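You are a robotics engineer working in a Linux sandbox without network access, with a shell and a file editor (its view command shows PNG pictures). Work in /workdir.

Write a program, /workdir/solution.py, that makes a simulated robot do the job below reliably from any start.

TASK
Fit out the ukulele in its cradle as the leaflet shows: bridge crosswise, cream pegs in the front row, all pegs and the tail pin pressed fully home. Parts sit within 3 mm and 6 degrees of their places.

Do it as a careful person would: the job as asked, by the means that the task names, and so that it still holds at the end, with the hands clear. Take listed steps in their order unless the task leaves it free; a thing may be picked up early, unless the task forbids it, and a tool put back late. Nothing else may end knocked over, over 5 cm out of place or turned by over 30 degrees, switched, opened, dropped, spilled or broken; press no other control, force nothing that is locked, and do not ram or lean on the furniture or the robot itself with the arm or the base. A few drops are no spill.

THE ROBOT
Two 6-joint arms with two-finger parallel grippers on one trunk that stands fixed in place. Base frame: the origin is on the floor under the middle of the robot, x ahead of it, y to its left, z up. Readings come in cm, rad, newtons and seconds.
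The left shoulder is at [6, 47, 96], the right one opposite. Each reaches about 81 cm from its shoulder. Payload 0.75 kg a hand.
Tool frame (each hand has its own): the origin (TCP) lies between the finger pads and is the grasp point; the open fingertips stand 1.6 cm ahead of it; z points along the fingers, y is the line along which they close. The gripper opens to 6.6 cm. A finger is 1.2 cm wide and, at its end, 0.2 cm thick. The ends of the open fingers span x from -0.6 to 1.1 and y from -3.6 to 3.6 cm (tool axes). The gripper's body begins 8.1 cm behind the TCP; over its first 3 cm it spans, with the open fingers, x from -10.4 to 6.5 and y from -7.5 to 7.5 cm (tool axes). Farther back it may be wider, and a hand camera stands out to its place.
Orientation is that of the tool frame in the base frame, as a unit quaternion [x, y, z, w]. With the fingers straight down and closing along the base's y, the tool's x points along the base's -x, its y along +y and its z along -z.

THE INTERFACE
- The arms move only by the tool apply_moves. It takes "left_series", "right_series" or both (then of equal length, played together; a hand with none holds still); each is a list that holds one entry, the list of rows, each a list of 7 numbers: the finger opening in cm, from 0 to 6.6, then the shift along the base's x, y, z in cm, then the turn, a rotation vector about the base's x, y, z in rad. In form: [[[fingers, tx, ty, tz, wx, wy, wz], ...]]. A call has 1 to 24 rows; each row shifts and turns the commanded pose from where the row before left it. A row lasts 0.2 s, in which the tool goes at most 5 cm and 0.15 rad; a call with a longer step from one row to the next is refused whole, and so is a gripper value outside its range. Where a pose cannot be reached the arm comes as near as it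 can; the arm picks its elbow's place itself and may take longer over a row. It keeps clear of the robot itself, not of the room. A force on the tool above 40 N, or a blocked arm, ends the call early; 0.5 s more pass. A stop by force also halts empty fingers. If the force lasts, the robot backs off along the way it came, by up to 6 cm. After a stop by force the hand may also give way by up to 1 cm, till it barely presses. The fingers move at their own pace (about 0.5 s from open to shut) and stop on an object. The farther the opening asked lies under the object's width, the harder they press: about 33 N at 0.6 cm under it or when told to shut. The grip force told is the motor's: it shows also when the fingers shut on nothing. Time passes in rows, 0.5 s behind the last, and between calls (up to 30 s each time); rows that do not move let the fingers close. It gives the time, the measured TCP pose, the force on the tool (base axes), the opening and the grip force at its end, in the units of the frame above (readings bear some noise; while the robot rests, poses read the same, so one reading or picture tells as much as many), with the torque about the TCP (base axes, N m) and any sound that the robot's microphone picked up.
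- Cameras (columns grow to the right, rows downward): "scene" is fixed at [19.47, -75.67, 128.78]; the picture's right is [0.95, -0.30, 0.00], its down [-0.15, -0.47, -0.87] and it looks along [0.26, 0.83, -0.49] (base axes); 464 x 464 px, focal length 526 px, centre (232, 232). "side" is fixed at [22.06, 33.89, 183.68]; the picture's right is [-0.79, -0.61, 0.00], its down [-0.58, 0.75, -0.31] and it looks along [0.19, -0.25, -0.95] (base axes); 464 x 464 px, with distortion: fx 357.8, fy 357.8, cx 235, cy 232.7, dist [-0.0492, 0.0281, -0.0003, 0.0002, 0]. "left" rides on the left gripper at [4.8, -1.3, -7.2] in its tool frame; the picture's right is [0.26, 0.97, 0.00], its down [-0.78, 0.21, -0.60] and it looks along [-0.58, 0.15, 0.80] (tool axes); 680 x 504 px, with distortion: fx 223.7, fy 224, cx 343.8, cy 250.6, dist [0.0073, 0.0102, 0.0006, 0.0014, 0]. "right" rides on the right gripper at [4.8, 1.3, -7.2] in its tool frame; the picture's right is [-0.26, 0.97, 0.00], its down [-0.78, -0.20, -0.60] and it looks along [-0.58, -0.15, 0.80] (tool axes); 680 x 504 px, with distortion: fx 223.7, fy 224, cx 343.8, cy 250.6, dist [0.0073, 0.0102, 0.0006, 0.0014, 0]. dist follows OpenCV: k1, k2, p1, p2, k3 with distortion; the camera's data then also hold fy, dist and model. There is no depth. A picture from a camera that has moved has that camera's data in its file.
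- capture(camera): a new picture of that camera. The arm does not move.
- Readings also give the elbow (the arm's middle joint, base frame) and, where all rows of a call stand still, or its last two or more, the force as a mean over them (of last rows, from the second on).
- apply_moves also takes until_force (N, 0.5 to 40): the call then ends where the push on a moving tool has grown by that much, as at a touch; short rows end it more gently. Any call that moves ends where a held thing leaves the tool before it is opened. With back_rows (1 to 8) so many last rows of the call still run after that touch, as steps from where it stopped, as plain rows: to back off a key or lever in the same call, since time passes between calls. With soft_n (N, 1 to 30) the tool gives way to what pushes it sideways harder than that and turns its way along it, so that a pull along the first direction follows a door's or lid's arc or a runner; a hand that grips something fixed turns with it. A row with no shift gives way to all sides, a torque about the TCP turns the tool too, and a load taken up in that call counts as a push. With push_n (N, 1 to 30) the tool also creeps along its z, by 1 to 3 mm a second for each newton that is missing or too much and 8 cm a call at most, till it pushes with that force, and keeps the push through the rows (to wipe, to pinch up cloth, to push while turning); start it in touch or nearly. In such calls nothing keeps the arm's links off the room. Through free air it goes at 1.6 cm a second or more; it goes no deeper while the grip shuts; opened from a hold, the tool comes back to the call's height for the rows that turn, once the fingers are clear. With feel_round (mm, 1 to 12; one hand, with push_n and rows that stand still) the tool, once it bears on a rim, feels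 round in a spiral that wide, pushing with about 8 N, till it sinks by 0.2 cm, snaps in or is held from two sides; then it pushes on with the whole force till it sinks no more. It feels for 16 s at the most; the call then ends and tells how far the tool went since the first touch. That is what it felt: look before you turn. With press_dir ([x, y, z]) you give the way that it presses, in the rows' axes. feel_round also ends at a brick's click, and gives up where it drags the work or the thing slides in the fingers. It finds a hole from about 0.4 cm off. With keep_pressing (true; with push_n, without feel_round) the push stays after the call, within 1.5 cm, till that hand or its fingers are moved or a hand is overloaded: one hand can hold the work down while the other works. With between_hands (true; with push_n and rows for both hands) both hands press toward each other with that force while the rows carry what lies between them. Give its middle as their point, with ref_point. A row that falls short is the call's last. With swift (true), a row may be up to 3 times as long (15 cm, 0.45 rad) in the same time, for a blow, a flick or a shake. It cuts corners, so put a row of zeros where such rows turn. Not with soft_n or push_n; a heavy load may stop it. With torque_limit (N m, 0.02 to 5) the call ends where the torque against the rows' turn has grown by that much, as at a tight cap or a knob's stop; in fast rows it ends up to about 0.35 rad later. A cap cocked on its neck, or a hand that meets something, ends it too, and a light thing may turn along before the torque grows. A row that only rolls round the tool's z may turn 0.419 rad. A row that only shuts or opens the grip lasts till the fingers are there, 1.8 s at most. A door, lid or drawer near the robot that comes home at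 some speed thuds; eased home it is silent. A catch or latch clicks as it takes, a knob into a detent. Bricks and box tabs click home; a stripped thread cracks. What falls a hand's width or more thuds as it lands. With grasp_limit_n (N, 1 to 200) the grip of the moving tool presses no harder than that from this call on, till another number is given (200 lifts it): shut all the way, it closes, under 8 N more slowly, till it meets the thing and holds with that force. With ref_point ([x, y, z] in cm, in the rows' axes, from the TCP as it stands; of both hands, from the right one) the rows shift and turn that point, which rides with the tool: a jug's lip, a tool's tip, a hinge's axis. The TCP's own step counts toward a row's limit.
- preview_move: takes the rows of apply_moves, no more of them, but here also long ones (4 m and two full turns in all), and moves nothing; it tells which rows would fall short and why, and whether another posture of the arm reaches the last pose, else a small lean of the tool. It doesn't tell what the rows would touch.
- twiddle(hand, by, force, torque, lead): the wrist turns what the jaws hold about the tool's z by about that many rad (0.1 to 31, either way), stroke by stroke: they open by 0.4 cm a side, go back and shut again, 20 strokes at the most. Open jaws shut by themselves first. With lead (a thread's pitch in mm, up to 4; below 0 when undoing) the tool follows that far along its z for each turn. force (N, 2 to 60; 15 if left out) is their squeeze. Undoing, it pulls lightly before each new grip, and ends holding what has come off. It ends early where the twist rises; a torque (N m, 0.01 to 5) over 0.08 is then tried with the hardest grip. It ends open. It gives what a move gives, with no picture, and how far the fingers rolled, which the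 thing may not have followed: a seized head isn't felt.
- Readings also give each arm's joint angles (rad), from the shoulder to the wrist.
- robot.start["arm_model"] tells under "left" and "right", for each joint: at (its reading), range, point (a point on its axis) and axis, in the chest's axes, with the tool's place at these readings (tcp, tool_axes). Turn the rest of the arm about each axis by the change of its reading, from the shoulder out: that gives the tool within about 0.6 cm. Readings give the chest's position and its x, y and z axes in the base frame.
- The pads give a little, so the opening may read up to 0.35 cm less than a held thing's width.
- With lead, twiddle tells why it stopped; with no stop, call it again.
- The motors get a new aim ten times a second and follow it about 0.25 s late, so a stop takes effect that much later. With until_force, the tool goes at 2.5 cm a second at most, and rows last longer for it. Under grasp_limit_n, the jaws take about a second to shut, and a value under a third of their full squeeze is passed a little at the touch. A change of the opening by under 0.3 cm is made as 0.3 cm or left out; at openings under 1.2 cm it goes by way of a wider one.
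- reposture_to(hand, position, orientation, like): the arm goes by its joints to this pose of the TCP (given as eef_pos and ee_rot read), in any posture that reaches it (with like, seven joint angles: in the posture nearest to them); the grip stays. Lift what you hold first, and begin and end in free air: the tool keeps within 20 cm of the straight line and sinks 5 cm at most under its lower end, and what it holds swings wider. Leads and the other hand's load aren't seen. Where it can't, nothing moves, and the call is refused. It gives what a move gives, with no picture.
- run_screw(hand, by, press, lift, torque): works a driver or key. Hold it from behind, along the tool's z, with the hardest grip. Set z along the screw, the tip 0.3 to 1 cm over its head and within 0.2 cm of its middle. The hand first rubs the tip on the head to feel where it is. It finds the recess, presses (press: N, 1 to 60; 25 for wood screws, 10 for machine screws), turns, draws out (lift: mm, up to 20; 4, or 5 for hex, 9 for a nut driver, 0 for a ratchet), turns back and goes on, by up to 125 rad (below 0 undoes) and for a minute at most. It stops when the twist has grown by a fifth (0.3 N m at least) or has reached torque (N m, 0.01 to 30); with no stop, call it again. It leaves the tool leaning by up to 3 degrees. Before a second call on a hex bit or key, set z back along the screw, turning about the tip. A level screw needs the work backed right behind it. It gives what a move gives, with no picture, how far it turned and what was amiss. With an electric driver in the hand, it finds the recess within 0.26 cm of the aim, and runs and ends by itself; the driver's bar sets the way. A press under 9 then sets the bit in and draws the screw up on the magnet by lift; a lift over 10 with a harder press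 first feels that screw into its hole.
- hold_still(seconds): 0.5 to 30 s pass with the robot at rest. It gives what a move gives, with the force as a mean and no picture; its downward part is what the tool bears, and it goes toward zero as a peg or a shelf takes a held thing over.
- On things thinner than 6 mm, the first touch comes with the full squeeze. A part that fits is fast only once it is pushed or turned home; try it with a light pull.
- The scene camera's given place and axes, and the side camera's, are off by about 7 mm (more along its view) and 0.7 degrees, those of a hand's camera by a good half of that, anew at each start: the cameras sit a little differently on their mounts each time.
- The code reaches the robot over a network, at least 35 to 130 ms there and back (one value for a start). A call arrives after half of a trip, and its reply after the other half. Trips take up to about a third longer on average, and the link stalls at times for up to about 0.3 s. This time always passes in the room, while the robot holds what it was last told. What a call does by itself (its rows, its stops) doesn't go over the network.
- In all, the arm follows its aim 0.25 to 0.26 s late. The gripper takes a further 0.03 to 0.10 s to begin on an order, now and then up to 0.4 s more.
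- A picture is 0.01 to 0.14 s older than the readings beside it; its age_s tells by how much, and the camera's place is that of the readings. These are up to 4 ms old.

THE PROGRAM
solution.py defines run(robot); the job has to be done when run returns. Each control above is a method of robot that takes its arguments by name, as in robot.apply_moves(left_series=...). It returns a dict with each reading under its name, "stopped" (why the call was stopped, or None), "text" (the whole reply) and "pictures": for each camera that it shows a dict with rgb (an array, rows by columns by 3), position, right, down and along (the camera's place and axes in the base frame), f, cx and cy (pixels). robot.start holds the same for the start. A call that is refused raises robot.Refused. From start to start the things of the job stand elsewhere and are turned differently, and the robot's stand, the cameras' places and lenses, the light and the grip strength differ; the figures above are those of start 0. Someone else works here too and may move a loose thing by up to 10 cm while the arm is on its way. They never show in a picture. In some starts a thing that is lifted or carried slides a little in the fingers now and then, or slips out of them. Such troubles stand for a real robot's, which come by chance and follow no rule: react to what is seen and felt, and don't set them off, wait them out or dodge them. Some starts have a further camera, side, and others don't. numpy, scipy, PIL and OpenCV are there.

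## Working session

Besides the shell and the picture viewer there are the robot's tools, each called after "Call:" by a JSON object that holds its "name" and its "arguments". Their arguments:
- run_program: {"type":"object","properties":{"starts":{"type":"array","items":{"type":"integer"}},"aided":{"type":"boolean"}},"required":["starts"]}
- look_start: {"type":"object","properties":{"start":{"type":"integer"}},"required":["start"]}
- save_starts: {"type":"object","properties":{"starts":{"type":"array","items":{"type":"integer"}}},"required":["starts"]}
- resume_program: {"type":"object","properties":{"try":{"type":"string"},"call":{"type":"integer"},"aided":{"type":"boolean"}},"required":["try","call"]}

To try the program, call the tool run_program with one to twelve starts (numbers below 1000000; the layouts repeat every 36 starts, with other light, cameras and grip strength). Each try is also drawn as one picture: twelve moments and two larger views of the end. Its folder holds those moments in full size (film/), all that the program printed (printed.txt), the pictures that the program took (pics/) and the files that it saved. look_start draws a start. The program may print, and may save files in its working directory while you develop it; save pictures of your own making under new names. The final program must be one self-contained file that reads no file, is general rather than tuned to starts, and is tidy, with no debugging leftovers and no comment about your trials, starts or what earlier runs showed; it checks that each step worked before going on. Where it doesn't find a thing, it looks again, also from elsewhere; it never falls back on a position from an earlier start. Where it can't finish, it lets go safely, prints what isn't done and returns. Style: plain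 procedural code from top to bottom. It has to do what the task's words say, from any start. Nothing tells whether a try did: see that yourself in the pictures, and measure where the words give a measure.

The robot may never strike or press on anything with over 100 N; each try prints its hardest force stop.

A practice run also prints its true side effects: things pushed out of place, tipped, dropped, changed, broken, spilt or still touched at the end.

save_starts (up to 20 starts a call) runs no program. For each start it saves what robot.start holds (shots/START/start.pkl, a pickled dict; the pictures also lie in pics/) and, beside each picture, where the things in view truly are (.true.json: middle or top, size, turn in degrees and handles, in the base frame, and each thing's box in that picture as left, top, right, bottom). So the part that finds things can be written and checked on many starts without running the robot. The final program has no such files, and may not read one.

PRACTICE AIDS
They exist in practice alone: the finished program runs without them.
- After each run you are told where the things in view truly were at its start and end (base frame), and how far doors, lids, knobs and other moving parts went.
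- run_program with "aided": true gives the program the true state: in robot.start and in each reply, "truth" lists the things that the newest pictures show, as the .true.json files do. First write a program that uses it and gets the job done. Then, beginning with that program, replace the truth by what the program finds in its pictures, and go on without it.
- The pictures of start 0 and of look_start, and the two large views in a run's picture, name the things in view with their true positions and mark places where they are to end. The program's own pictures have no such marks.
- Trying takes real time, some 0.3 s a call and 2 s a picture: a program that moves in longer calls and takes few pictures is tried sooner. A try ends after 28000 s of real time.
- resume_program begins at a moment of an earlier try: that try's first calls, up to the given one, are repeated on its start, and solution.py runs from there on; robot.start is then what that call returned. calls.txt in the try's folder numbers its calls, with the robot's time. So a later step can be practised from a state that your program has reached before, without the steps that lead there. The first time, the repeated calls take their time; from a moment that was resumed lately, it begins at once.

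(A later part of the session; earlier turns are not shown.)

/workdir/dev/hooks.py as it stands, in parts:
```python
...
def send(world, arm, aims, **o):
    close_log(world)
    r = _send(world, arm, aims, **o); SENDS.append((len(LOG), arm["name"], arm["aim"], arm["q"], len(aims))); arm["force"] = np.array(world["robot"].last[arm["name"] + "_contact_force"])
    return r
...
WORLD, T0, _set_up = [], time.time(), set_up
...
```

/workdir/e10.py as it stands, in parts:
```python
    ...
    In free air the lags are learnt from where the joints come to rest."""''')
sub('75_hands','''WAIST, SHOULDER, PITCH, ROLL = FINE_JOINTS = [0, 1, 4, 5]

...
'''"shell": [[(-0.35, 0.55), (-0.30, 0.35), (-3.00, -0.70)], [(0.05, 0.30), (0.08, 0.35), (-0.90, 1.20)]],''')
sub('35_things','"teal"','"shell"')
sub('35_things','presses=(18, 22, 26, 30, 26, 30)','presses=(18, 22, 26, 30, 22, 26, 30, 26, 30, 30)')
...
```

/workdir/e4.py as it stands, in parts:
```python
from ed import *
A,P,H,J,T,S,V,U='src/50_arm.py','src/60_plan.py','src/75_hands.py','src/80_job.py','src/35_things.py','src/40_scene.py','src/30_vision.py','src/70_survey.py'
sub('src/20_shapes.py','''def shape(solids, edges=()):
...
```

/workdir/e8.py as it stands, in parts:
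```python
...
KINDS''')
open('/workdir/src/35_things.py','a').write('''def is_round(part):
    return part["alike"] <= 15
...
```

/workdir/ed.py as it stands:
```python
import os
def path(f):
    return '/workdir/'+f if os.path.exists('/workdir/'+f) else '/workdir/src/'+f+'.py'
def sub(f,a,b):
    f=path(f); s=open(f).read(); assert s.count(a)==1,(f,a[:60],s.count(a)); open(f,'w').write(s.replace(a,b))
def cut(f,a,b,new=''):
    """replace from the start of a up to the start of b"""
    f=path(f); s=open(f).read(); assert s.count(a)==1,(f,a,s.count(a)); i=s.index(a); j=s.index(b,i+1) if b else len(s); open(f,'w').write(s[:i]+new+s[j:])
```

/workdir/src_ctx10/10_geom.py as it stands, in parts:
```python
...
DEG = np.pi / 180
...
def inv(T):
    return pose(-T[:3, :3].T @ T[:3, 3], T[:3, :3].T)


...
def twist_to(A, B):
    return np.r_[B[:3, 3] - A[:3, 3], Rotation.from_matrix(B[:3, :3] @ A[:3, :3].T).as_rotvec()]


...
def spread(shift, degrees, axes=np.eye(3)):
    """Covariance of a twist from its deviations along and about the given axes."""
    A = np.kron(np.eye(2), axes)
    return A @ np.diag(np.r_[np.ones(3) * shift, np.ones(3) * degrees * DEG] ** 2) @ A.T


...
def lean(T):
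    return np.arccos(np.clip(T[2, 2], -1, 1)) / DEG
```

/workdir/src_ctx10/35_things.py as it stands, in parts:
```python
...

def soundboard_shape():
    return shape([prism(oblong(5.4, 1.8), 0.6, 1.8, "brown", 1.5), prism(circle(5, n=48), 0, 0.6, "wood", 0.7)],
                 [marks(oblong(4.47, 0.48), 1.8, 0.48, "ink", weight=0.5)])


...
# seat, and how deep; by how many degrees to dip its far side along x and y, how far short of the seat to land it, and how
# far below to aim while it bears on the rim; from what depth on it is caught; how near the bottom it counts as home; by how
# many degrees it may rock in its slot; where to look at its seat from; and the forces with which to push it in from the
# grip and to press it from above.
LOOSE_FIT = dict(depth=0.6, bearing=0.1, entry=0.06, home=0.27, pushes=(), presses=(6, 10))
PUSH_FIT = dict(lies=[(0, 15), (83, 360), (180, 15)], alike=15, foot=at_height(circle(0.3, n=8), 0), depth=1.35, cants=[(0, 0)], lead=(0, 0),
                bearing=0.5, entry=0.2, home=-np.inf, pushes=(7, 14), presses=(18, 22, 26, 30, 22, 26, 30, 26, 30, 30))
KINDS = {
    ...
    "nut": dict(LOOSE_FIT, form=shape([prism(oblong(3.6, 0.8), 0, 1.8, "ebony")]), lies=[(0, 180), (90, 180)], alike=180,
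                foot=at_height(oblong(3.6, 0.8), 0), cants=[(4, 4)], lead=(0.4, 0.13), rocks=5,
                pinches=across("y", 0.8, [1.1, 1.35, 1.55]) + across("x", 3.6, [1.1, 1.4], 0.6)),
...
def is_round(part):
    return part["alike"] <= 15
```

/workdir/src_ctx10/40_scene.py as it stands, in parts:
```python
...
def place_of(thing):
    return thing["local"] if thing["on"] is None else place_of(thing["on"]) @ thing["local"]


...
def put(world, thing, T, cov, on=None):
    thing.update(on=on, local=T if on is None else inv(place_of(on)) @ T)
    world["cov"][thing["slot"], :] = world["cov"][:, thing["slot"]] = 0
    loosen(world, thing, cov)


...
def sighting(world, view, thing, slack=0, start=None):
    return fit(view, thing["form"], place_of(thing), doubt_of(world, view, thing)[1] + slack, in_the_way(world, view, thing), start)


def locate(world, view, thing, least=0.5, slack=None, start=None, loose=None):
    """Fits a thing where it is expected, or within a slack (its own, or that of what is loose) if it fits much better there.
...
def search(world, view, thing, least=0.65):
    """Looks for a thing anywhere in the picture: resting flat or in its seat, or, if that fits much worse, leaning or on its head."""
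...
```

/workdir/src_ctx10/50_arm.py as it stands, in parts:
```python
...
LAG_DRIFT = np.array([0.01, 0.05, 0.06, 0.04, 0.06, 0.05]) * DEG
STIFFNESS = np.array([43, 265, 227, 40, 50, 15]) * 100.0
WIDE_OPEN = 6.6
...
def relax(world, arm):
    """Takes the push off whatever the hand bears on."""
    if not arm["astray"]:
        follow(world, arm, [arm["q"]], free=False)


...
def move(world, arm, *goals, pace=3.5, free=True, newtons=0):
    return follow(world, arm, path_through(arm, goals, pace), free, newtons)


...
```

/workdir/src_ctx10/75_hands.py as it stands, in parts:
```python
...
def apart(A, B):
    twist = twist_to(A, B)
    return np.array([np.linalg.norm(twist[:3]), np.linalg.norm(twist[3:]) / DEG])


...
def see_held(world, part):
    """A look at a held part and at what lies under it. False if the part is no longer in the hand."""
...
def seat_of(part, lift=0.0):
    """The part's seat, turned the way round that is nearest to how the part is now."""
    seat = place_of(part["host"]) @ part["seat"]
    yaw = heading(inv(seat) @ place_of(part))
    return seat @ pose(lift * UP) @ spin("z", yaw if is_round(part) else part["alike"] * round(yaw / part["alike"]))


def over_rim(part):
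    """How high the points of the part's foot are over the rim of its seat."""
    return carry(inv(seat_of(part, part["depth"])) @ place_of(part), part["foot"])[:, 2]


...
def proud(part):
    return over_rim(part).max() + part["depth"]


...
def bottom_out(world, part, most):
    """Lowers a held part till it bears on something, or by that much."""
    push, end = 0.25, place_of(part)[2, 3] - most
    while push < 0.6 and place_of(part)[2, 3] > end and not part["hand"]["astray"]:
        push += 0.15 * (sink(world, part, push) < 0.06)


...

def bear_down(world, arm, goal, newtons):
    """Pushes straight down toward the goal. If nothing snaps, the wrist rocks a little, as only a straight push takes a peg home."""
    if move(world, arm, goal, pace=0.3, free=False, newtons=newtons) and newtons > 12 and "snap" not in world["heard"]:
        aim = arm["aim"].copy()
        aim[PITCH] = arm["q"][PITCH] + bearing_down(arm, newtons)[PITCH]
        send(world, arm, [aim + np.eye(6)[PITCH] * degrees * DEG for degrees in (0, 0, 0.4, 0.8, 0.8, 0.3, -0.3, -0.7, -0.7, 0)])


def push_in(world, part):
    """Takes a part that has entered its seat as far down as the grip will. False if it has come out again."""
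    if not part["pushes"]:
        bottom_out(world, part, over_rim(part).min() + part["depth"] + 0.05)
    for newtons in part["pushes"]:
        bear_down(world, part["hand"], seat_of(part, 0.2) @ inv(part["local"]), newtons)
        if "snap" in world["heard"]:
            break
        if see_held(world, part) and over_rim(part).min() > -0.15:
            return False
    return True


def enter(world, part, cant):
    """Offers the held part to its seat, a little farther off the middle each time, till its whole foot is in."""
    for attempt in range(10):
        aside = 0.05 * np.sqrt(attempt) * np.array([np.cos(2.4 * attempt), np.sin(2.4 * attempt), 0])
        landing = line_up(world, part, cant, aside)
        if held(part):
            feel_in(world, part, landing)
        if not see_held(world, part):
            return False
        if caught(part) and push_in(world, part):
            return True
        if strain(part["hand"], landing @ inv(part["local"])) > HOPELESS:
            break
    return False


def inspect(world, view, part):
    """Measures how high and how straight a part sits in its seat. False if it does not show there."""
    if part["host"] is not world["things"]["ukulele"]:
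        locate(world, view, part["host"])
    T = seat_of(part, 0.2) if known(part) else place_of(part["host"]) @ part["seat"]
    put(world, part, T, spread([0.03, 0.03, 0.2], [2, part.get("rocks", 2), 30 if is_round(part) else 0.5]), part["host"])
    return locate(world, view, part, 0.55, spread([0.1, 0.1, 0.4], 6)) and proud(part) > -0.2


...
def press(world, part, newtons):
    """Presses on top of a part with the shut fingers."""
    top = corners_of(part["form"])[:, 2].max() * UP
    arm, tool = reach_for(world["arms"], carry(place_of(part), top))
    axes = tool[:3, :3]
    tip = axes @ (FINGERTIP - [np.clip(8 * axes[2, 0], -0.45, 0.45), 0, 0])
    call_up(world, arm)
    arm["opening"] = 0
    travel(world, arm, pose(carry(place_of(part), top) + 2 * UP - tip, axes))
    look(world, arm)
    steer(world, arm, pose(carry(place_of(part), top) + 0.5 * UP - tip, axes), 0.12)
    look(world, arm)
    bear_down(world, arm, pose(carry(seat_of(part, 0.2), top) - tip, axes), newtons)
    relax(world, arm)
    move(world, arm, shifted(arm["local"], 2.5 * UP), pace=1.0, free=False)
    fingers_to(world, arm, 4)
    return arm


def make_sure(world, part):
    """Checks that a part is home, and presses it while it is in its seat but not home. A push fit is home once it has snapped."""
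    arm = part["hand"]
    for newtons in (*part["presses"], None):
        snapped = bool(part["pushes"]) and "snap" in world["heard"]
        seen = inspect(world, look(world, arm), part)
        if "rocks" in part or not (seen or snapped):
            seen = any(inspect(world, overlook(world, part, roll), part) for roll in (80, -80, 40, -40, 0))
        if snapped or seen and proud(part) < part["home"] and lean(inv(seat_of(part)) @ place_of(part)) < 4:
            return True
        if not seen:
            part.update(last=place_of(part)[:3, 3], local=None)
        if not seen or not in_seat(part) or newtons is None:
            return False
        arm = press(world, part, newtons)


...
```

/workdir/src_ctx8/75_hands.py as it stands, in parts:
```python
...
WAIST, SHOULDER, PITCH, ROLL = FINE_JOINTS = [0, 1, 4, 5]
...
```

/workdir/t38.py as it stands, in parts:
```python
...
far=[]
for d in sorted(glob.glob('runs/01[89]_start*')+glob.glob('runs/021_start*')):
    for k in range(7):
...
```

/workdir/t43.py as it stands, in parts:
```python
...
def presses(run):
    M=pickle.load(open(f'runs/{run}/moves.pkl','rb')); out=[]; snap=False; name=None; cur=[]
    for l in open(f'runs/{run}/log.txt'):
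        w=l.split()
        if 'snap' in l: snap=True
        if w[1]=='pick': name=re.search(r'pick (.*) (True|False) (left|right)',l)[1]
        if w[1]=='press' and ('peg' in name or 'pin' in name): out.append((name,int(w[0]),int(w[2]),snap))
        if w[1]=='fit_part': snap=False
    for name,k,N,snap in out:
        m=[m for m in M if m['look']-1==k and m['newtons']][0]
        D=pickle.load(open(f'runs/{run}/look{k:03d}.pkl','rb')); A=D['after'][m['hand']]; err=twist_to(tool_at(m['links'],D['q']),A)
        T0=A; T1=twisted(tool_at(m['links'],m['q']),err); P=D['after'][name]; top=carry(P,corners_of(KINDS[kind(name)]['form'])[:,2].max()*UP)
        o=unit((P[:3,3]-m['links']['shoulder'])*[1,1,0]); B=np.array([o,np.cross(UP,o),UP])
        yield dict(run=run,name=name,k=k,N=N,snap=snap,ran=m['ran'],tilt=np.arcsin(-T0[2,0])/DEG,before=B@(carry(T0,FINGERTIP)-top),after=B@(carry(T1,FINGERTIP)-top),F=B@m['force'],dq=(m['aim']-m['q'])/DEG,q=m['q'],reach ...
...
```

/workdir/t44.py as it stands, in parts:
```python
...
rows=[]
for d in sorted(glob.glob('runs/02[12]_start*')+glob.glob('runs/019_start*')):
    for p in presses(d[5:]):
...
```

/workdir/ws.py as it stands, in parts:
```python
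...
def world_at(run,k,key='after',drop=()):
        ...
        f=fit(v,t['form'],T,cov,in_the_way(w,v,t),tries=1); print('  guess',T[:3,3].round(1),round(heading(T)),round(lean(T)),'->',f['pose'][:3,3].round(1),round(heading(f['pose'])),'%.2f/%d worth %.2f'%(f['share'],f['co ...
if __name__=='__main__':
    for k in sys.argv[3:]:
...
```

```bash
cd /workdir && python3 - <<'E'
from ed import *
sub('50_arm','STIFFNESS = np.array([43, 265, 227, 40, 50, 15]) * 100.0','STIFFNESS = np.array([100, 265, 300, 40, 75, 15]) * 100.0')
s=open('src/75_hands.py').read(); a=s.index('def bear_down'); b=s.index('def enter')
s=s[:a]+'''def bear_down(world, arm, goal, newtons, rocks=()):
    """Pushes straight down toward the goal, and eases off. A cocked peg jams, so till something snaps the wrist rocks to and fro by those degrees."""
    pushing, aim = move(world, arm, goal, pace=0.3, free=False, newtons=newtons), arm["aim"]
    for degrees in rocks:
        if pushing and "snap" not in world["heard"]:
            end = aim + degrees * DEG * np.eye(6)[PITCH]
            pushing = send(world, arm, [*np.linspace(arm["aim"], end, 4 + int(4 * abs(degrees)))[1:], end])
    relax(world, arm)


def push_in(world, part):
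    """Takes a part that has entered its seat as far down as the grip will. False if it has come out again."""
    if not part["pushes"]:
        bottom_out(world, part, over_rim(part).min() + part["depth"] + 0.05)
        relax(world, part["hand"])
    for newtons, rocks in part["pushes"]:
        bear_down(world, part["hand"], seat_of(part, 0.2) @ inv(part["local"]), newtons, rocks)
        if "snap" in world["heard"]:
            break
        if see_held(world, part) and over_rim(part).min() > -0.15:
            return False
    return True


'''+s[b:]
open('src/75_hands.py','w').write(s)
sub('75_hands','''        bottom_out(world, part, over_rim(part).min() + part["depth"] + 0.05)
        relax(world, part["hand"])
''','''        bottom_out(world, part, over_rim(part).min() + part["depth"] + 0.05)
''')
sub('75_hands','''tip, axes), newtons)
    relax(world, arm)
''','''tip, axes), newtons, (-1.5, 1.2, -3, 2.4) if part["pushes"] else ())
''')
sub('35_things','pushes=(7, 14), presses=(18, 22, 26, 30, 22, 26, 30, 26, 30, 30))','pushes=((7, ()), (14, (-1.2, 1.0))), presses=(19, 22, 25, 22, 25, 28, 22, 25, 28, 30))')
sub('35_things','''and the forces with which to push it in from the
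# grip and to press it from above.''','''the forces and rockings with which to push it in
# from the grip; and the forces with which to press it from above.''')
E
W=200 ./lg.sh 022_start22 22 45 | grep -v "S True" | awk '/sink/{n++; if(n%3) next} {print}' | tail -42
```

```text
27 H -19.91 +28.49 h -2.69 -2.67 r +0.2 -0.5 -89.7 F [2 -2 5] w 3.48 [0.7 -0.01 2.77] uku 0.43/51 uku 0.51/82 nut 0.92/68
27 sink 0.25 -20.24 +28.71 h -3.91 -3.88 r 0 +0.8 -89.5 [-3 5 4]
27 sink 0.55 -20.19 +28.66 h -3.98 -3.93 r +0.1 +1.0 -89.5 [-2 3 10]
28 set_down True [36.0 4.0 74.0] [35.73 4.24 73.87] 2.63 uku 0.66/158 nut 1.00/79 nut 1.00/79
31 H -19.81 +29.13 h -0.25 -0.12 r +5.7 -4.6 -88.2 F [4 5 -8] w 0.69 [1.18 -0.18 2.96] uku 0.78/218 nut 0.59/41 nut 0.72/50
31 pick nut True right cost 0.44 w 0.8 tilt 6.0 False
32 H +0.52 -0.15 h +6.15 +6.48 r -5.1 +4.2 -0.1 F [-13 -6 1] w 0.69 [1.18 -0.18 2.96] uku 0.94/355 nut 0.74/51 nut 0.84/59
33 H -0.17 +0.09 h +1.53 +1.83 r -4.0 +3.9 +0.5 F [4 1 6] w 0.69 [1.18 -0.18 2.97] uku 0.96/452 nut 0.72/50 nut 0.74/51
34 H -0.24 +0.13 h +0.83 +1.14 r -4.0 +4.0 +0.2 F [-8 -4 -2] w 0.69 [1.17 -0.19 2.97] uku 0.97/468 nut 0.75/52 nut 0.75/52
34 line_up 5 -0.24 +0.13 h +0.83 +1.14 r -4.0 +4.0 +0.2
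34 sink 0.5 -0.23 +0.10 h +0.81 +1.12 r -4.0 +4.1 +0.1 [-12 -4 8]
34 sink 0.65 -0.07 +0.11 h +0.78 +1.08 r -3.8 +3.8 +0.0 [-16 -6 10]
34 sink 0.37 +0.03 +0.19 h +0.74 +1.01 r -3.4 +3.5 -0.1 [-18 -8 9]
34 sink 0.5 +0.40 +0.24 h +0.73 +0.94 r -3.2 +2.8 -0.2 [-3 0 12]
34 sink 0.65 +0.46 +0.27 h +0.73 +0.94 r -3.2 +2.7 -0.1 [-14 -4 13]
34 sink 0.5 +0.73 +0.27 h +0.71 +0.88 r -2.8 +2.1 -0.1 [6 4 14]
34 sink 0.65 +0.71 +0.22 h +0.72 +0.90 r -2.8 +2.3 -0.2 [-13 -5 8]
34 sink 0.5 +0.60 +0.18 h +0.70 +0.90 r -3.0 +2.6 -0.2 [-4 0 9]
34 sink 0.65 +0.55 +0.16 h +0.70 +0.91 r -3.1 +2.7 -0.2 [-4 0 10]
35 H +0.56 +0.19 h +0.73 +0.93 r -3.0 +2.5 -0.5 F [1 2 12] w 0.68 [1.16 -0.18 2.97] uku 0.97/486 nut 0.71/49 nut 0.79/54
36 H -0.33 +0.14 h +0.84 +1.02 r +2.5 +2.2 -0.1 F [9 3 -6] w 0.68 [1.14 0.03 2.95] uku 0.97/463 nut 0.75/52 nut 0.96/66
37 H -0.18 -0.05 h +0.59 +0.89 r -3.8 +3.9 +0.1 F [-20 -9 1] w 0.68 [1.14 0.04 2.95] uku 0.95/425 nut 0.80/55 nut 0.81/56
37 line_up 4 -0.18 -0.05 h +0.59 +0.89 r -3.8 +3.9 +0.1
37 sink 0.29 -0.29 -0.01 h +0.26 +0.58 r -4.0 +4.2 -0.1 [-13 -6 3]
37 sink 0.2 -0.52 +0.01 h -0.15 +0.22 r -4.6 +4.8 +0.1 [2 2 5]
37 sink 0.1 -0.53 -0.00 h -0.29 +0.08 r -4.6 +4.9 +0.2 [-16 -6 4]
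37 sink 0.2 -0.27 +0.04 h -0.50 -0.17 r -4.2 +4.3 +0.2 [-11 -5 7]
38 H -0.09 -0.02 h -0.61 +0.02 r -5.7 +8.8 +0.3 F [-7 -4 8] w 0.68 [1.25 -0.02 2.87] uku 0.94/465 nut 0.67/24 nut 1.00/44
39 H -0.14 +0.06 h +0.91 +1.21 r -3.8 +3.9 +0.2 F [21 12 -3] w 0.68 [1.24 -0.02 2.89] uku 0.97/473 nut 1.00/71
39 line_up 4 -0.14 +0.06 h +0.91 +1.21 r -3.8 +3.9 +0.2
39 sink 0.46 -0.55 -0.11 h +0.09 +0.43 r -4.0 +4.5 -0.1 [0 1 5]
39 sink 0.1 -0.52 -0.14 h -0.12 +0.23 r -4.1 +4.7 +0.0 [-20 -9 4]
39 sink 0.2 -0.32 -0.06 h -0.48 -0.14 r -4.1 +4.4 +0.2 [-17 -8 7]
40 H -0.13 -0.01 h -0.55 -0.22 r -3.5 +4.5 +0.3 F [-3 -1 9] w 0.68 [1.26 -0.02 2.85] uku 0.99/517 nut 0.81/29
40 sink 0.25 -0.14 +0.01 h -0.61 -0.29 r -3.5 +4.4 +0.3 [2 0 8]
40 push_in 3 -0.08 -0.02 h -0.65 -0.33 r -3.5 +4.3 +0.3
40 enter ----- nut True 69
41 inspect nut True proud 0.13 -0.01 -0.01 h -0.77 -0.47 r +1.6 +4.5 +0.4 uku 0.96/432 nut 0.95/39
42 inspect nut True proud 0.24 -0.06 -0.03 h -0.55 -0.36 r +2.7 +2.5 +4.9 uku 0.93/176 nut 0.64/21 nut 0.88/30
42 fit_part ===== nut True 127 calls; now 220 t 361.5 cpu 61.19 wall 469.4
45 H -16.60 +21.22 h -2.47 -1.93 r +0.8 +7.0 +0.5 F [10 -6 -8] w 0.33 [1.27 0.02 2.31] sou 0.00/0 sad 0.62/34 sad 0.93/55
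45 pick saddle True left cost 1.85 w 0.4 tilt 31.07 False
```

```bash
cd /workdir && cat two.sh; rm -f v/a.png; ./two.sh 022_start22 40 41 42 101 c=nut r=50 s=330 n=4
```

```text
#!/bin/bash
# two.sh args...: overlay row over raw row
cd /workdir; python3 lv.py "$@"; cp v/a.png v/b.png; python3 lv.py "$@" raw; python3 -c "
import cv2,numpy as np
cv2.imwrite('/workdir/v/a.png',np.vstack([cv2.imread('/workdir/v/b.png'),cv2.imread('/workdir/v/a.png')]))"
```

View /workdir/v/a.png

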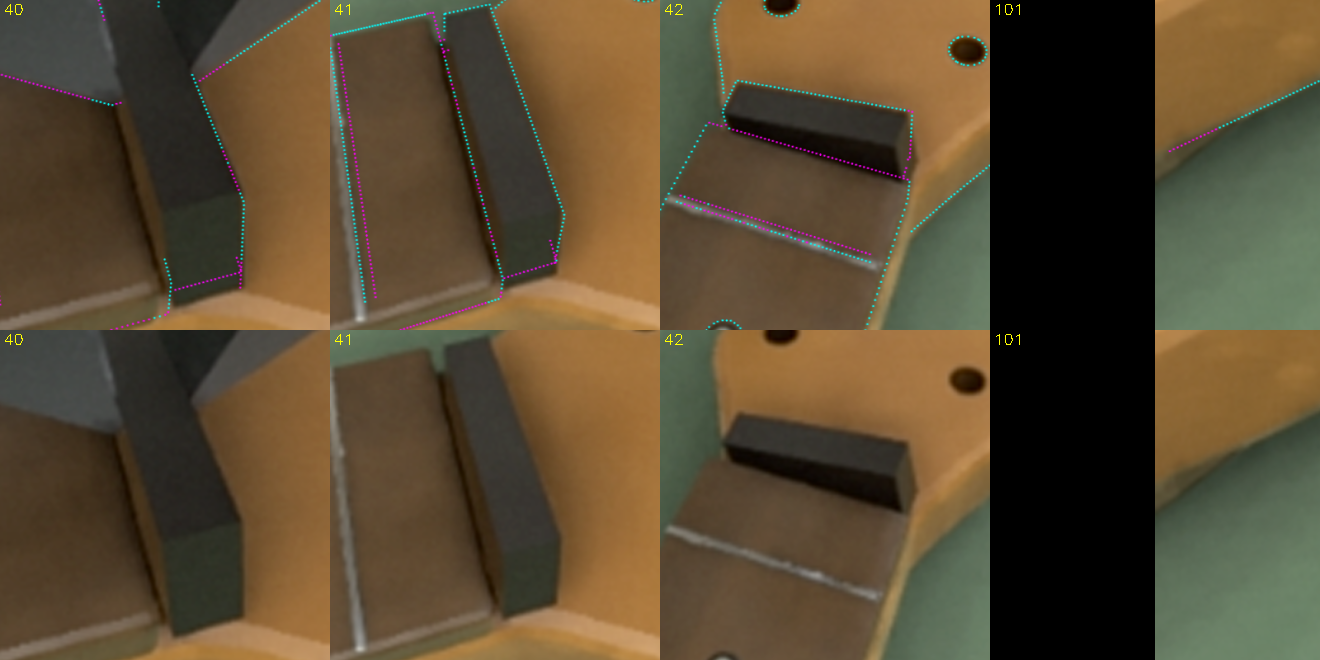

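```bash
cd /workdir && cat > t45.py <<'E'
from ws import *
import re
items=[]
for d in sorted(glob.glob('runs/01[89]_start*')+glob.glob('runs/02[12]_start*')):
    L=[l.split() for l in open(d+'/log.txt') if re.match(r'\d+ inspect (nut|saddle) ',l)]
    for a,b in zip(L,L[1:]):
        if a[2]==b[2] and int(b[0])==int(a[0])+1: items.append((d[5:],a[2],int(a[0]),int(b[0])))
def run_one(run,n,k,prior,slack,T0=None):
    w,v,D=world_at(run,k); t=w['things'][n]; t['hand']=v['arm']; u=w['things']['ukulele']
    put(w,u,D['after']['ukulele'],spread(0.005,0.02),w['things']['table']); w['cov'][w['things']['table']['slot'],w['things']['table']['slot']]=0
    put(w,v['arm'],D['after'][D['hand']],spread(0.03,0.1))
    if n=='saddle': put(w,t['host'],D['after']['soundboard'],spread(0.01,0.1),u)
    put(w,t,seat_of(t,0.2),prior,t['host'])
    ok=locate(w,v,t,0.55,slack); d=twist_to(seat_of(t),place_of(t)); f=sighting(w,v,t)
    return ok,proud(t),d[4]/DEG,lean(inv(seat_of(t))@place_of(t)),d[0],f['share'],f['count']
if __name__=='__main__':
    V={'old':(spread([0.03,0.03,0.2],[2,5,0.5]),spread([0.1,0.1,0.4],6)),
       'a':(spread([0.03,0.03,0.2],[2,5,0.5]),spread([0.2,0.05,0.4],[3,8,0.5])),
       'b':(spread([0.15,0.03,0.2],[2,6,0.5]),spread([0.2,0.05,0.4],[3,8,0.5]))}
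    R={k:[[run_one(r,n,kk,*V[k]) for kk in (a,b)] for r,n,a,b in items] for k in V}
    for k in V:
        A=np.array(R[k],float)
        for n in ('nut','saddle'):
            m=np.array([i[1]==n for i in items])
            for j,lab in enumerate(('front','side')): a=A[m,j]; a=a[a[:,0]>0]; print(k,n,lab,len(a),'/',m.sum(),'proud',np.percentile(a[:,1],[5,50,80,90]).round(2),'lean',np.percentile(a[:,3],[50,80,90]).round(1))
    for i,it in enumerate(items):
        if any(R[k][i][1][1]>0.17 or R[k][i][1][3]>3 for k in V): print(*it[:3],' | '.join(k+' '+' '.join('%d %.2f/%+.0f/%.2f'%(r[0],r[1],r[2],r[5]) for r in R[k][i]) for k in V))
E
python3 t45.py
```

```text
old nut front 17 / 17 proud [0.02 0.05 0.08 0.1 ] lean [0.4 0.8 1. ]
old nut side 17 / 17 proud [0.05 0.09 0.11 0.12] lean [0.8 1.3 1.4]
old saddle front 23 / 23 proud [-0.07  0.12  0.34  0.37] lean [1.7 3.1 5.2]
old saddle side 23 / 23 proud [-0.11  0.    0.3   0.47] lean [1.2 2.4 4. ]
a nut front 17 / 17 proud [0.02 0.05 0.08 0.1 ] lean [0.4 0.8 1. ]
a nut side 17 / 17 proud [0.05 0.09 0.11 0.12] lean [0.8 1.3 1.4]
a saddle front 23 / 23 proud [-0.07  0.12  0.28  0.35] lean [1.7 4.  7.7]
a saddle side 23 / 23 proud [-0.11  0.    0.4   0.7 ] lean [1.2 2.4 8.9]
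b nut front 17 / 17 proud [0.04 0.09 0.13 0.15] lean [0.5 0.8 1.4]
b nut side 17 / 17 proud [0.06 0.1  0.12 0.12] lean [0.8 1.2 1.4]
b saddle front 23 / 23 proud [-0.04  0.12  0.32  0.45] lean [1.7 4.2 8.6]
b saddle side 23 / 23 proud [-0.09 -0.    0.39  0.62] lean [1.1 2.4 8.6]
022_start20 saddle 47 old 1 0.32/+7/0.84 1 0.47/+5/0.93 | a 1 0.32/+7/0.84 1 0.70/+11/0.93 | b 1 0.42/+8/0.84 1 0.62/+11/0.91
022_start20 saddle 51 old 1 0.55/+11/0.76 1 0.47/+5/0.91 | a 1 0.61/+8/0.94 1 0.64/+11/0.95 | b 1 0.59/+9/0.95 1 0.63/+11/0.95
022_start20 saddle 55 old 1 0.38/+5/0.88 1 0.47/+4/0.86 | a 1 0.60/+8/0.88 1 0.68/+10/0.91 | b 1 0.58/+9/0.92 1 0.62/+10/0.89
022_start22 nut 41 old 1 0.16/+5/1.00 1 0.25/+3/0.88 | a 1 0.16/+5/1.00 1 0.61/+9/0.97 | b 1 0.37/+7/1.00 1 0.57/+9/0.97
022_start25 saddle 38 old 1 0.35/-1/0.78 1 1.06/+1/0.70 | a 1 0.26/+1/0.63 1 1.06/+1/0.70 | b 1 0.23/-1/0.76 1 1.05/+1/0.93
022_start25 saddle 48 old 1 0.40/-0/0.86 1 1.30/+2/0.80 | a 1 0.28/-3/0.67 1 1.30/+2/0.80 | b 1 0.46/-8/0.59 1 1.30/+3/0.83
```

```bash
cd /workdir && python3 - <<'E'
from ed import *
sub('75_hands','''    put(world, part, T, spread([0.03, 0.03, 0.2], [2, part.get("rocks", 2), 30 if is_round(part) else 0.5]), part["host"])
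    return locate(world, view, part, 0.55, spread([0.1, 0.1, 0.4], 6)) and proud(part) > -0.2
''','''    if part["slotted"]:
        cov, slack = spread([0.15, 0.03, 0.2], [2, 6, 0.5]), spread([0.2, 0.05, 0.4], [3, 8, 0.5])
    else:
        cov, slack = spread([0.03, 0.03, 0.2], [2, 2, 30 if is_round(part) else 2]), spread([0.1, 0.1, 0.4], 6)
    put(world, part, T, cov, part["host"])
    return locate(world, view, part, 0.55, slack) and proud(part) > -0.2
''')
sub('75_hands','''if "rocks" in part or not''','''if part["slotted"] or not''')
sub('75_hands','''lean(inv(seat_of(part)) @ place_of(part)) < 4''','''apart(seat_of(part), place_of(part))[1] < 4.5''')
s=open('src/35_things.py').read()
s=s.replace('rocks=5,','slotted=True,').replace('home=0.27, pushes=()','home=0.27, slotted=False, pushes=()').replace('home=-np.inf, pushes','home=-np.inf, slotted=False, pushes')
s=s.replace('''counts as home; by how
# many degrees it may rock in its slot; where''','''counts as home;
# whether its seat is a slot, on whose end it may ride; where''')
open('src/35_things.py','w').write(s)
E
grep -n "^#" src/35_things.py | tail -7; W=170 ./lg.sh 022_start25 31 58 | grep -v "S True" | grep -v sink | sed -E 's/F \[[^]]*\] //; s/uku [0-9./]+ //g'
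```

```text
3:# The ukulele's frame: the middle of the sound hole on the top face, y toward the tail.
91:# Per kind: its shape; the ways it can lie (turn about x, and the turn about z after which it looks the same); where to
92:# pinch it (point, closing direction, width, drawback); the step between turns that fit alike; the foot that goes into its
93:# seat, and how deep; by how many degrees to dip its far side along x and y, how far short of the seat to land it, and how
94:# far below to aim while it bears on the rim; from what depth on it is caught; how near the bottom it counts as home;
95:# whether its seat is a slot, on whose end it may ride; where to look at its seat from; the forces and rockings with which to push it in
96:# from the grip; and the forces with which to press it from above.
33 H -16.85 +21.33 h -1.94 -1.85 r +0.2 +1.1 +0.2 w 0.32 [1.02 0.01 2.52] sou 0.00/0 sad 0.50/26 sad 0.54/28
33 pick saddle True left cost 2.02 w 0.4 tilt 31.63 False
34 H -0.63 -0.43 h +5.78 +6.27 r +5.2 -5.9 +1.6 w 0.32 [1.35 0.04 2.49] sou 0.72/243 sad 0.75/40 sad 0.86/48
35 H +0.08 +0.17 h +1.49 +1.79 r +6.0 +3.3 +0.3 w 0.32 [1.36 0.04 2.47] sou 0.82/244 sad 0.64/34 sad 0.76/41
36 H -0.20 -0.03 h +0.59 +0.88 r +6.0 +3.1 -0.1 w 0.32 [1.36 0.04 2.46] sou 0.81/204 sad 0.77/40 sad 0.81/44
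36 line_up 2 -0.20 -0.03 h +0.59 +0.88 r +6.0 +3.1 -0.1
37 H -0.09 -0.23 h -0.45 -0.20 r +5.7 +2.7 -0.8 w 0.32 [1.36 0.05 2.46] sou 0.76/165 sad 0.69/18 sad 0.72/21
37 push_in 3 +0.01 -0.27 h -0.33 -0.10 r +5.5 +2.5 -0.9
37 enter ----- saddle True 21
38 inspect saddle True proud 0.35 +0.06 -0.19 h -0.33 -0.25 r +1.8 -0.9 -0.1 sou 0.75/204 sad 0.57/28 sad 0.76/37
39 inspect saddle True proud 1.13 +0.01 -0.03 h +0.46 +0.53 r -1.8 +0.7 +0.0 sou 0.88/115 sad 0.68/47 sad 0.79/54
40 pick saddle False left cost 0.55 w 0.4 tilt 31.69 False
42 S False [56.31 7.3 78.41] sad 0.48/20 sad 0.48/20
43 H +0.27 -0.12 h +2.43 +2.65 r +0.6 +2.8 -2.6 w 0.32 [0.89 0.05 2.28] sou 0.80/235 sad 0.64/27 sad 0.60/31
43 pick saddle True left cost 1.56 w 0.4 tilt 31.68 False
44 H +0.11 +0.21 h +5.65 +5.93 r +6.0 +3.2 +0.5 w 0.32 [0.88 0.05 2.25] sou 0.82/271 sad 0.68/28 sad 0.73/35
45 H +0.04 -0.09 h +1.42 +1.73 r +5.8 +3.5 -0.2 w 0.32 [0.87 0.05 2.24] sou 0.82/214 sad 0.73/30 sad 0.76/34
46 H -0.23 +0.03 h +0.49 +0.78 r +5.9 +3.3 -0.1 w 0.32 [0.86 0.05 2.23] sou 0.79/173 sad 0.76/31 sad 0.76/35
46 line_up 2 -0.23 +0.03 h +0.49 +0.78 r +5.9 +3.3 -0.1
47 H -0.01 -0.25 h -0.52 -0.24 r +5.7 +3.1 -0.7 w 0.32 [0.86 0.05 2.23] sou 0.77/140 sad 0.73/16 sad 0.77/23
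47 push_in 3 +0.02 -0.21 h -0.42 -0.14 r +5.6 +3.1 -0.6
47 enter ----- saddle True 21
48 inspect saddle True proud 0.4 +0.11 -0.37 h -0.24 -0.20 r +2.4 -0.3 +2.0 sou 0.78/216 sad 0.48/21 sad 0.76/38
49 inspect saddle True proud 1.37 -0.00 -0.03 h +0.57 +0.77 r -1.8 +2.4 +0.1 sou 0.85/113 sad 0.76/53 sad 0.77/53
52 H -0.15 -0.59 h +3.06 +3.13 r -3.8 +0.5 +2.9 w 4.27 [1.09 -0.02 2.49] sou 0.77/268 sad 0.82/70
52 pick saddle True left cost 1.93 w 4.4 tilt 33.89 False
53 H +0.33 +0.48 h +5.47 +5.78 r +6.1 +3.5 +1.0 w 4.27 [1.08 -0.02 2.48] sou 0.91/252 sad 0.93/80
54 H -0.06 +0.05 h +1.68 +1.98 r +6.3 +3.4 -0.3 w 4.27 [1.09 -0.02 2.49] sou 0.96/219 sad 0.95/81
55 H -0.29 +0.03 h +0.54 +0.85 r +5.5 +3.4 -0.4 w 4.27 [1.07 -0.02 2.49] sou 0.77/168 sad 0.87/74
55 line_up 2 -0.29 +0.03 h +0.54 +0.85 r +5.5 +3.4 -0.4
56 H +0.05 -0.00 h -0.62 -0.43 r +5.0 +2.1 -0.2 w 4.27 [1.07 -0.02 2.48] sou 0.71/105 sad 1.00/41
56 push_in 3 +0.06 -0.15 h -0.56 -0.36 r +5.1 +2.1 -0.2
56 enter ----- saddle True 21
57 inspect saddle True proud 0 +0.03 +0.01 h -0.65 -0.60 r -0.8 +0.5 -0.1 sou 0.83/171 sad 0.85/47
58 inspect saddle True proud 0.03 +0.02 +0.00 h -0.65 -0.57 r -0.6 +1.0 -0.1 sou 0.98/76 sad 0.97/35
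58 fit_part ===== saddle True 128 calls; now 250 t 423.6 cpu 79.64 wall 577.3
```

```bash
cd /workdir && cat > t46.py <<'E'
import glob,re,sys
for kind in ('saddle','nut'):
  for d in sorted(glob.glob('runs/019_start*')+glob.glob('runs/02[12]_start*')):
    L=open(d+'/log.txt').read().split('\n'); out=[]
    for i,l in enumerate(L):
        if 'enter ----- %s True'%kind in l:
            h=[x for x in L[:i] if ' see_held ' in x][-1].split(); p=L[i-1].split()
            ins=[x.split() for x in L[i:i+6] if ' inspect ' in x][:2]
            w=re.search(r' w (\S+)',' '.join(h))[1]
            out.append('w%.1f %s %s h %s %s > %s %s = %s'%(float(w),h[2],h[3],h[5],h[6],p[3],p[4],ins[-1][5] if ins else None))
    if out: print(kind[:3],d[7:].replace('_start',':'),' | '.join(out))
E
python3 t46.py
```

```text
sad 9:10 w0.3 +0.11 -0.00 h -0.52 -0.32 > -0.00 h = 0.05
sad 9:11 w0.3 -0.24 +0.10 h -0.68 -0.18 > +0.10 h = -0.11 | w0.3 +0.03 +0.03 h -0.75 -0.41 > +0.03 h = -0.06
sad 9:2 w4.3 -0.09 -0.05 h -0.72 -0.42 > -0.05 h = 0.15
sad 9:4 w0.3 +0.24 +0.08 h -0.63 -0.39 > +0.08 h = 0.04
sad 9:6 w0.3 -0.03 -0.02 h -0.60 -0.27 > -0.02 h = -0.02
sad 9:7 w0.3 +0.18 +0.06 h -0.59 -0.34 > +0.06 h = 0.0
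sad 9:9 w0.3 +0.08 +0.01 h -0.74 -0.44 > +0.01 h = -0.01
sad 1:13 w0.3 +0.08 -0.04 h -0.49 -0.21 > -0.04 h = 0.16
sad 1:14 w0.3 +0.07 -0.01 h -0.55 -0.29 > -0.01 h = 0.01
sad 1:16 w0.3 +0.08 -0.03 h -0.52 -0.21 > -0.03 h = 0.15
sad 1:17 w0.3 +0.09 +0.00 h -0.54 -0.24 > +0.00 h = -0.0
sad 1:18 w0.3 -0.05 +0.02 h -0.69 -0.37 > +0.02 h = -0.05
sad 1:19 w0.3 +0.12 +0.07 h -0.75 -0.43 > +0.07 h = -0.08
sad 1:23 w4.3 -0.01 -0.21 h -0.73 -0.42 > -0.21 h = -0.1
sad 1:27 w0.3 -0.08 +0.01 h -0.65 -0.49 > +0.01 h = -0.07
sad 2:20 w0.3 -0.12 -0.01 h -0.55 -0.21 > -0.13 -0.00 = 0.46 | w0.3 +0.01 +0.00 h -0.70 -0.37 > +0.01 +0.00 = -0.07
sad 2:21 w0.3 +0.13 -0.06 h -0.68 -0.34 > +0.13 -0.06 = 0.04
sad 2:22 w0.3 +0.15 +0.07 h -0.82 -0.50 > +0.15 +0.07 = -0.05
sad 2:24 w0.3 -0.20 +0.06 h -0.72 -0.34 > -0.20 +0.06 = -0.14
sad 2:25 w0.3 -0.09 -0.23 h -0.45 -0.20 > +0.01 -0.27 = 1.13 | w0.3 -0.01 -0.25 h -0.52 -0.24 > +0.02 -0.21 = 1.37 | w4.3 +0.05 -0.00 h -0.62 -0.43 > +0.06 -0.15 = 0.03
sad 2:32 w0.3 +0.13 +0.00 h -0.57 -0.29 > +0.28 -0.03 = 0.02
sad 2:33 w4.3 +0.04 -0.01 h -0.48 -0.24 > +0.08 +0.14 = -0.02
sad 2:36 w0.3 +0.07 -0.03 h -0.53 -0.26 > +0.17 +0.02 = -0.0
sad 2:37 w0.3 -0.09 -0.02 h -0.65 -0.33 > -0.09 -0.02 = 0.04
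sad 2:38 w4.3 +0.00 -0.04 h -0.74 -0.40 > +0.00 -0.04 = -0.19
nut 9:1 w0.7 +0.08 +0.03 h -0.50 -0.19 > +0.03 h = None
nut 9:10 w0.7 +0.04 +0.01 h -0.53 -0.26 > +0.01 h = None
nut 9:11 w0.7 -0.14 -0.03 h -0.72 -0.09 > -0.03 h = 0.17
nut 9:2 w0.7 +0.17 -0.01 h -0.52 -0.08 > -0.01 h = 0.04
nut 9:4 w0.7 +0.08 -0.02 h -0.67 -0.27 > -0.02 h = 0.11
nut 9:6 w0.7 +0.07 +0.02 h -0.60 -0.33 > +0.02 h = 0.09
nut 9:7 w0.7 +0.08 +0.00 h -0.54 -0.27 > +0.00 h = 0.06
nut 9:9 w0.7 -0.03 +0.00 h -0.60 -0.12 > +0.00 h = 0.12
nut 1:13 w0.7 -0.10 +0.07 h -0.35 -0.23 > +0.07 h = 0.07
nut 1:14 w0.7 -0.07 +0.05 h -0.38 -0.16 > +0.05 h = 0.04
nut 1:16 w0.7 +0.12 +0.02 h -0.32 -0.08 > +0.02 h = 0.03
nut 1:17 w0.7 +0.11 -0.01 h -0.45 -0.19 > -0.01 h = None
nut 1:18 w0.7 +0.15 -0.05 h -0.51 -0.07 > -0.05 h = 0.09
nut 1:23 w0.7 +0.17 +0.02 h -0.54 -0.12 > +0.02 h = 0.01
nut 1:27 w0.7 -0.02 -0.02 h -0.50 -0.21 > -0.02 h = None
nut 2:20 w0.7 +0.11 +0.05 h -0.61 -0.35 > +0.19 +0.04 = 0.1
nut 2:21 w3.5 +0.01 -0.01 h -0.57 -0.27 > +0.03 +0.05 = 0.03
nut 2:22 w0.7 -0.13 -0.01 h -0.55 -0.22 > -0.08 -0.02 = 0.24
nut 2:24 w0.7 +0.02 -0.01 h -0.64 -0.34 > -0.06 -0.04 = 0.08
nut 2:25 w0.7 +0.05 +0.04 h -0.45 -0.11 > +0.08 +0.09 = 0.1
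nut 2:32 w0.7 -0.04 +0.02 h -0.57 -0.23 > +0.01 -0.01 = 0.04
nut 2:33 w0.7 +0.10 +0.06 h -0.40 -0.12 > +0.06 +0.08 = 0.08
nut 2:36 w0.7 +0.06 +0.06 h -0.41 -0.14 > +0.12 +0.09 = 0.06
nut 2:37 w0.7 -0.04 -0.00 h -0.53 -0.24 > -0.09 +0.09 = 0.1
nut 2:38 w0.7 +0.07 +0.04 h -0.60 -0.29 > -0.00 +0.09 = 0.1
```

```bash
cd /workdir && python3 - <<'E'
s=open('src/35_things.py').read(); a=s.index('# Per kind'); b=s.index('LOOSE_FIT =')
s=s[:a]+'''# What is known of each kind of thing:
#   form, raised     its shape, and how far over the table it rests
#   lies, slant      the ways it can lie (turn about x, and the turn about z after which it looks the same), and how unevenly
#   pinches          where to take it (point, closing direction, width, drawback)
#   alike            the step between turns that fit its seat alike
#   foot, depth      the points that go into its seat, and how deep
#   slotted          whether that seat is a slot, on whose end it may ride
#   lookout          from where to look at the seat before the part hides it
#   cants, lead      by how many degrees to dip its far side along x and y, and how far short of the seat to land it
#   bearing          how far below to aim while it bears on the rim
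#   entry, home      from what depth on it is caught, and how near the bottom it counts as home
#   pushes, presses  the forces (and rockings) with which to push it in from the grip, and those with which to press it from above
'''+s[b:]
open('src/35_things.py','w').write(s)
E
./b.sh dev/hooks.py
```

```text
(no output)
```

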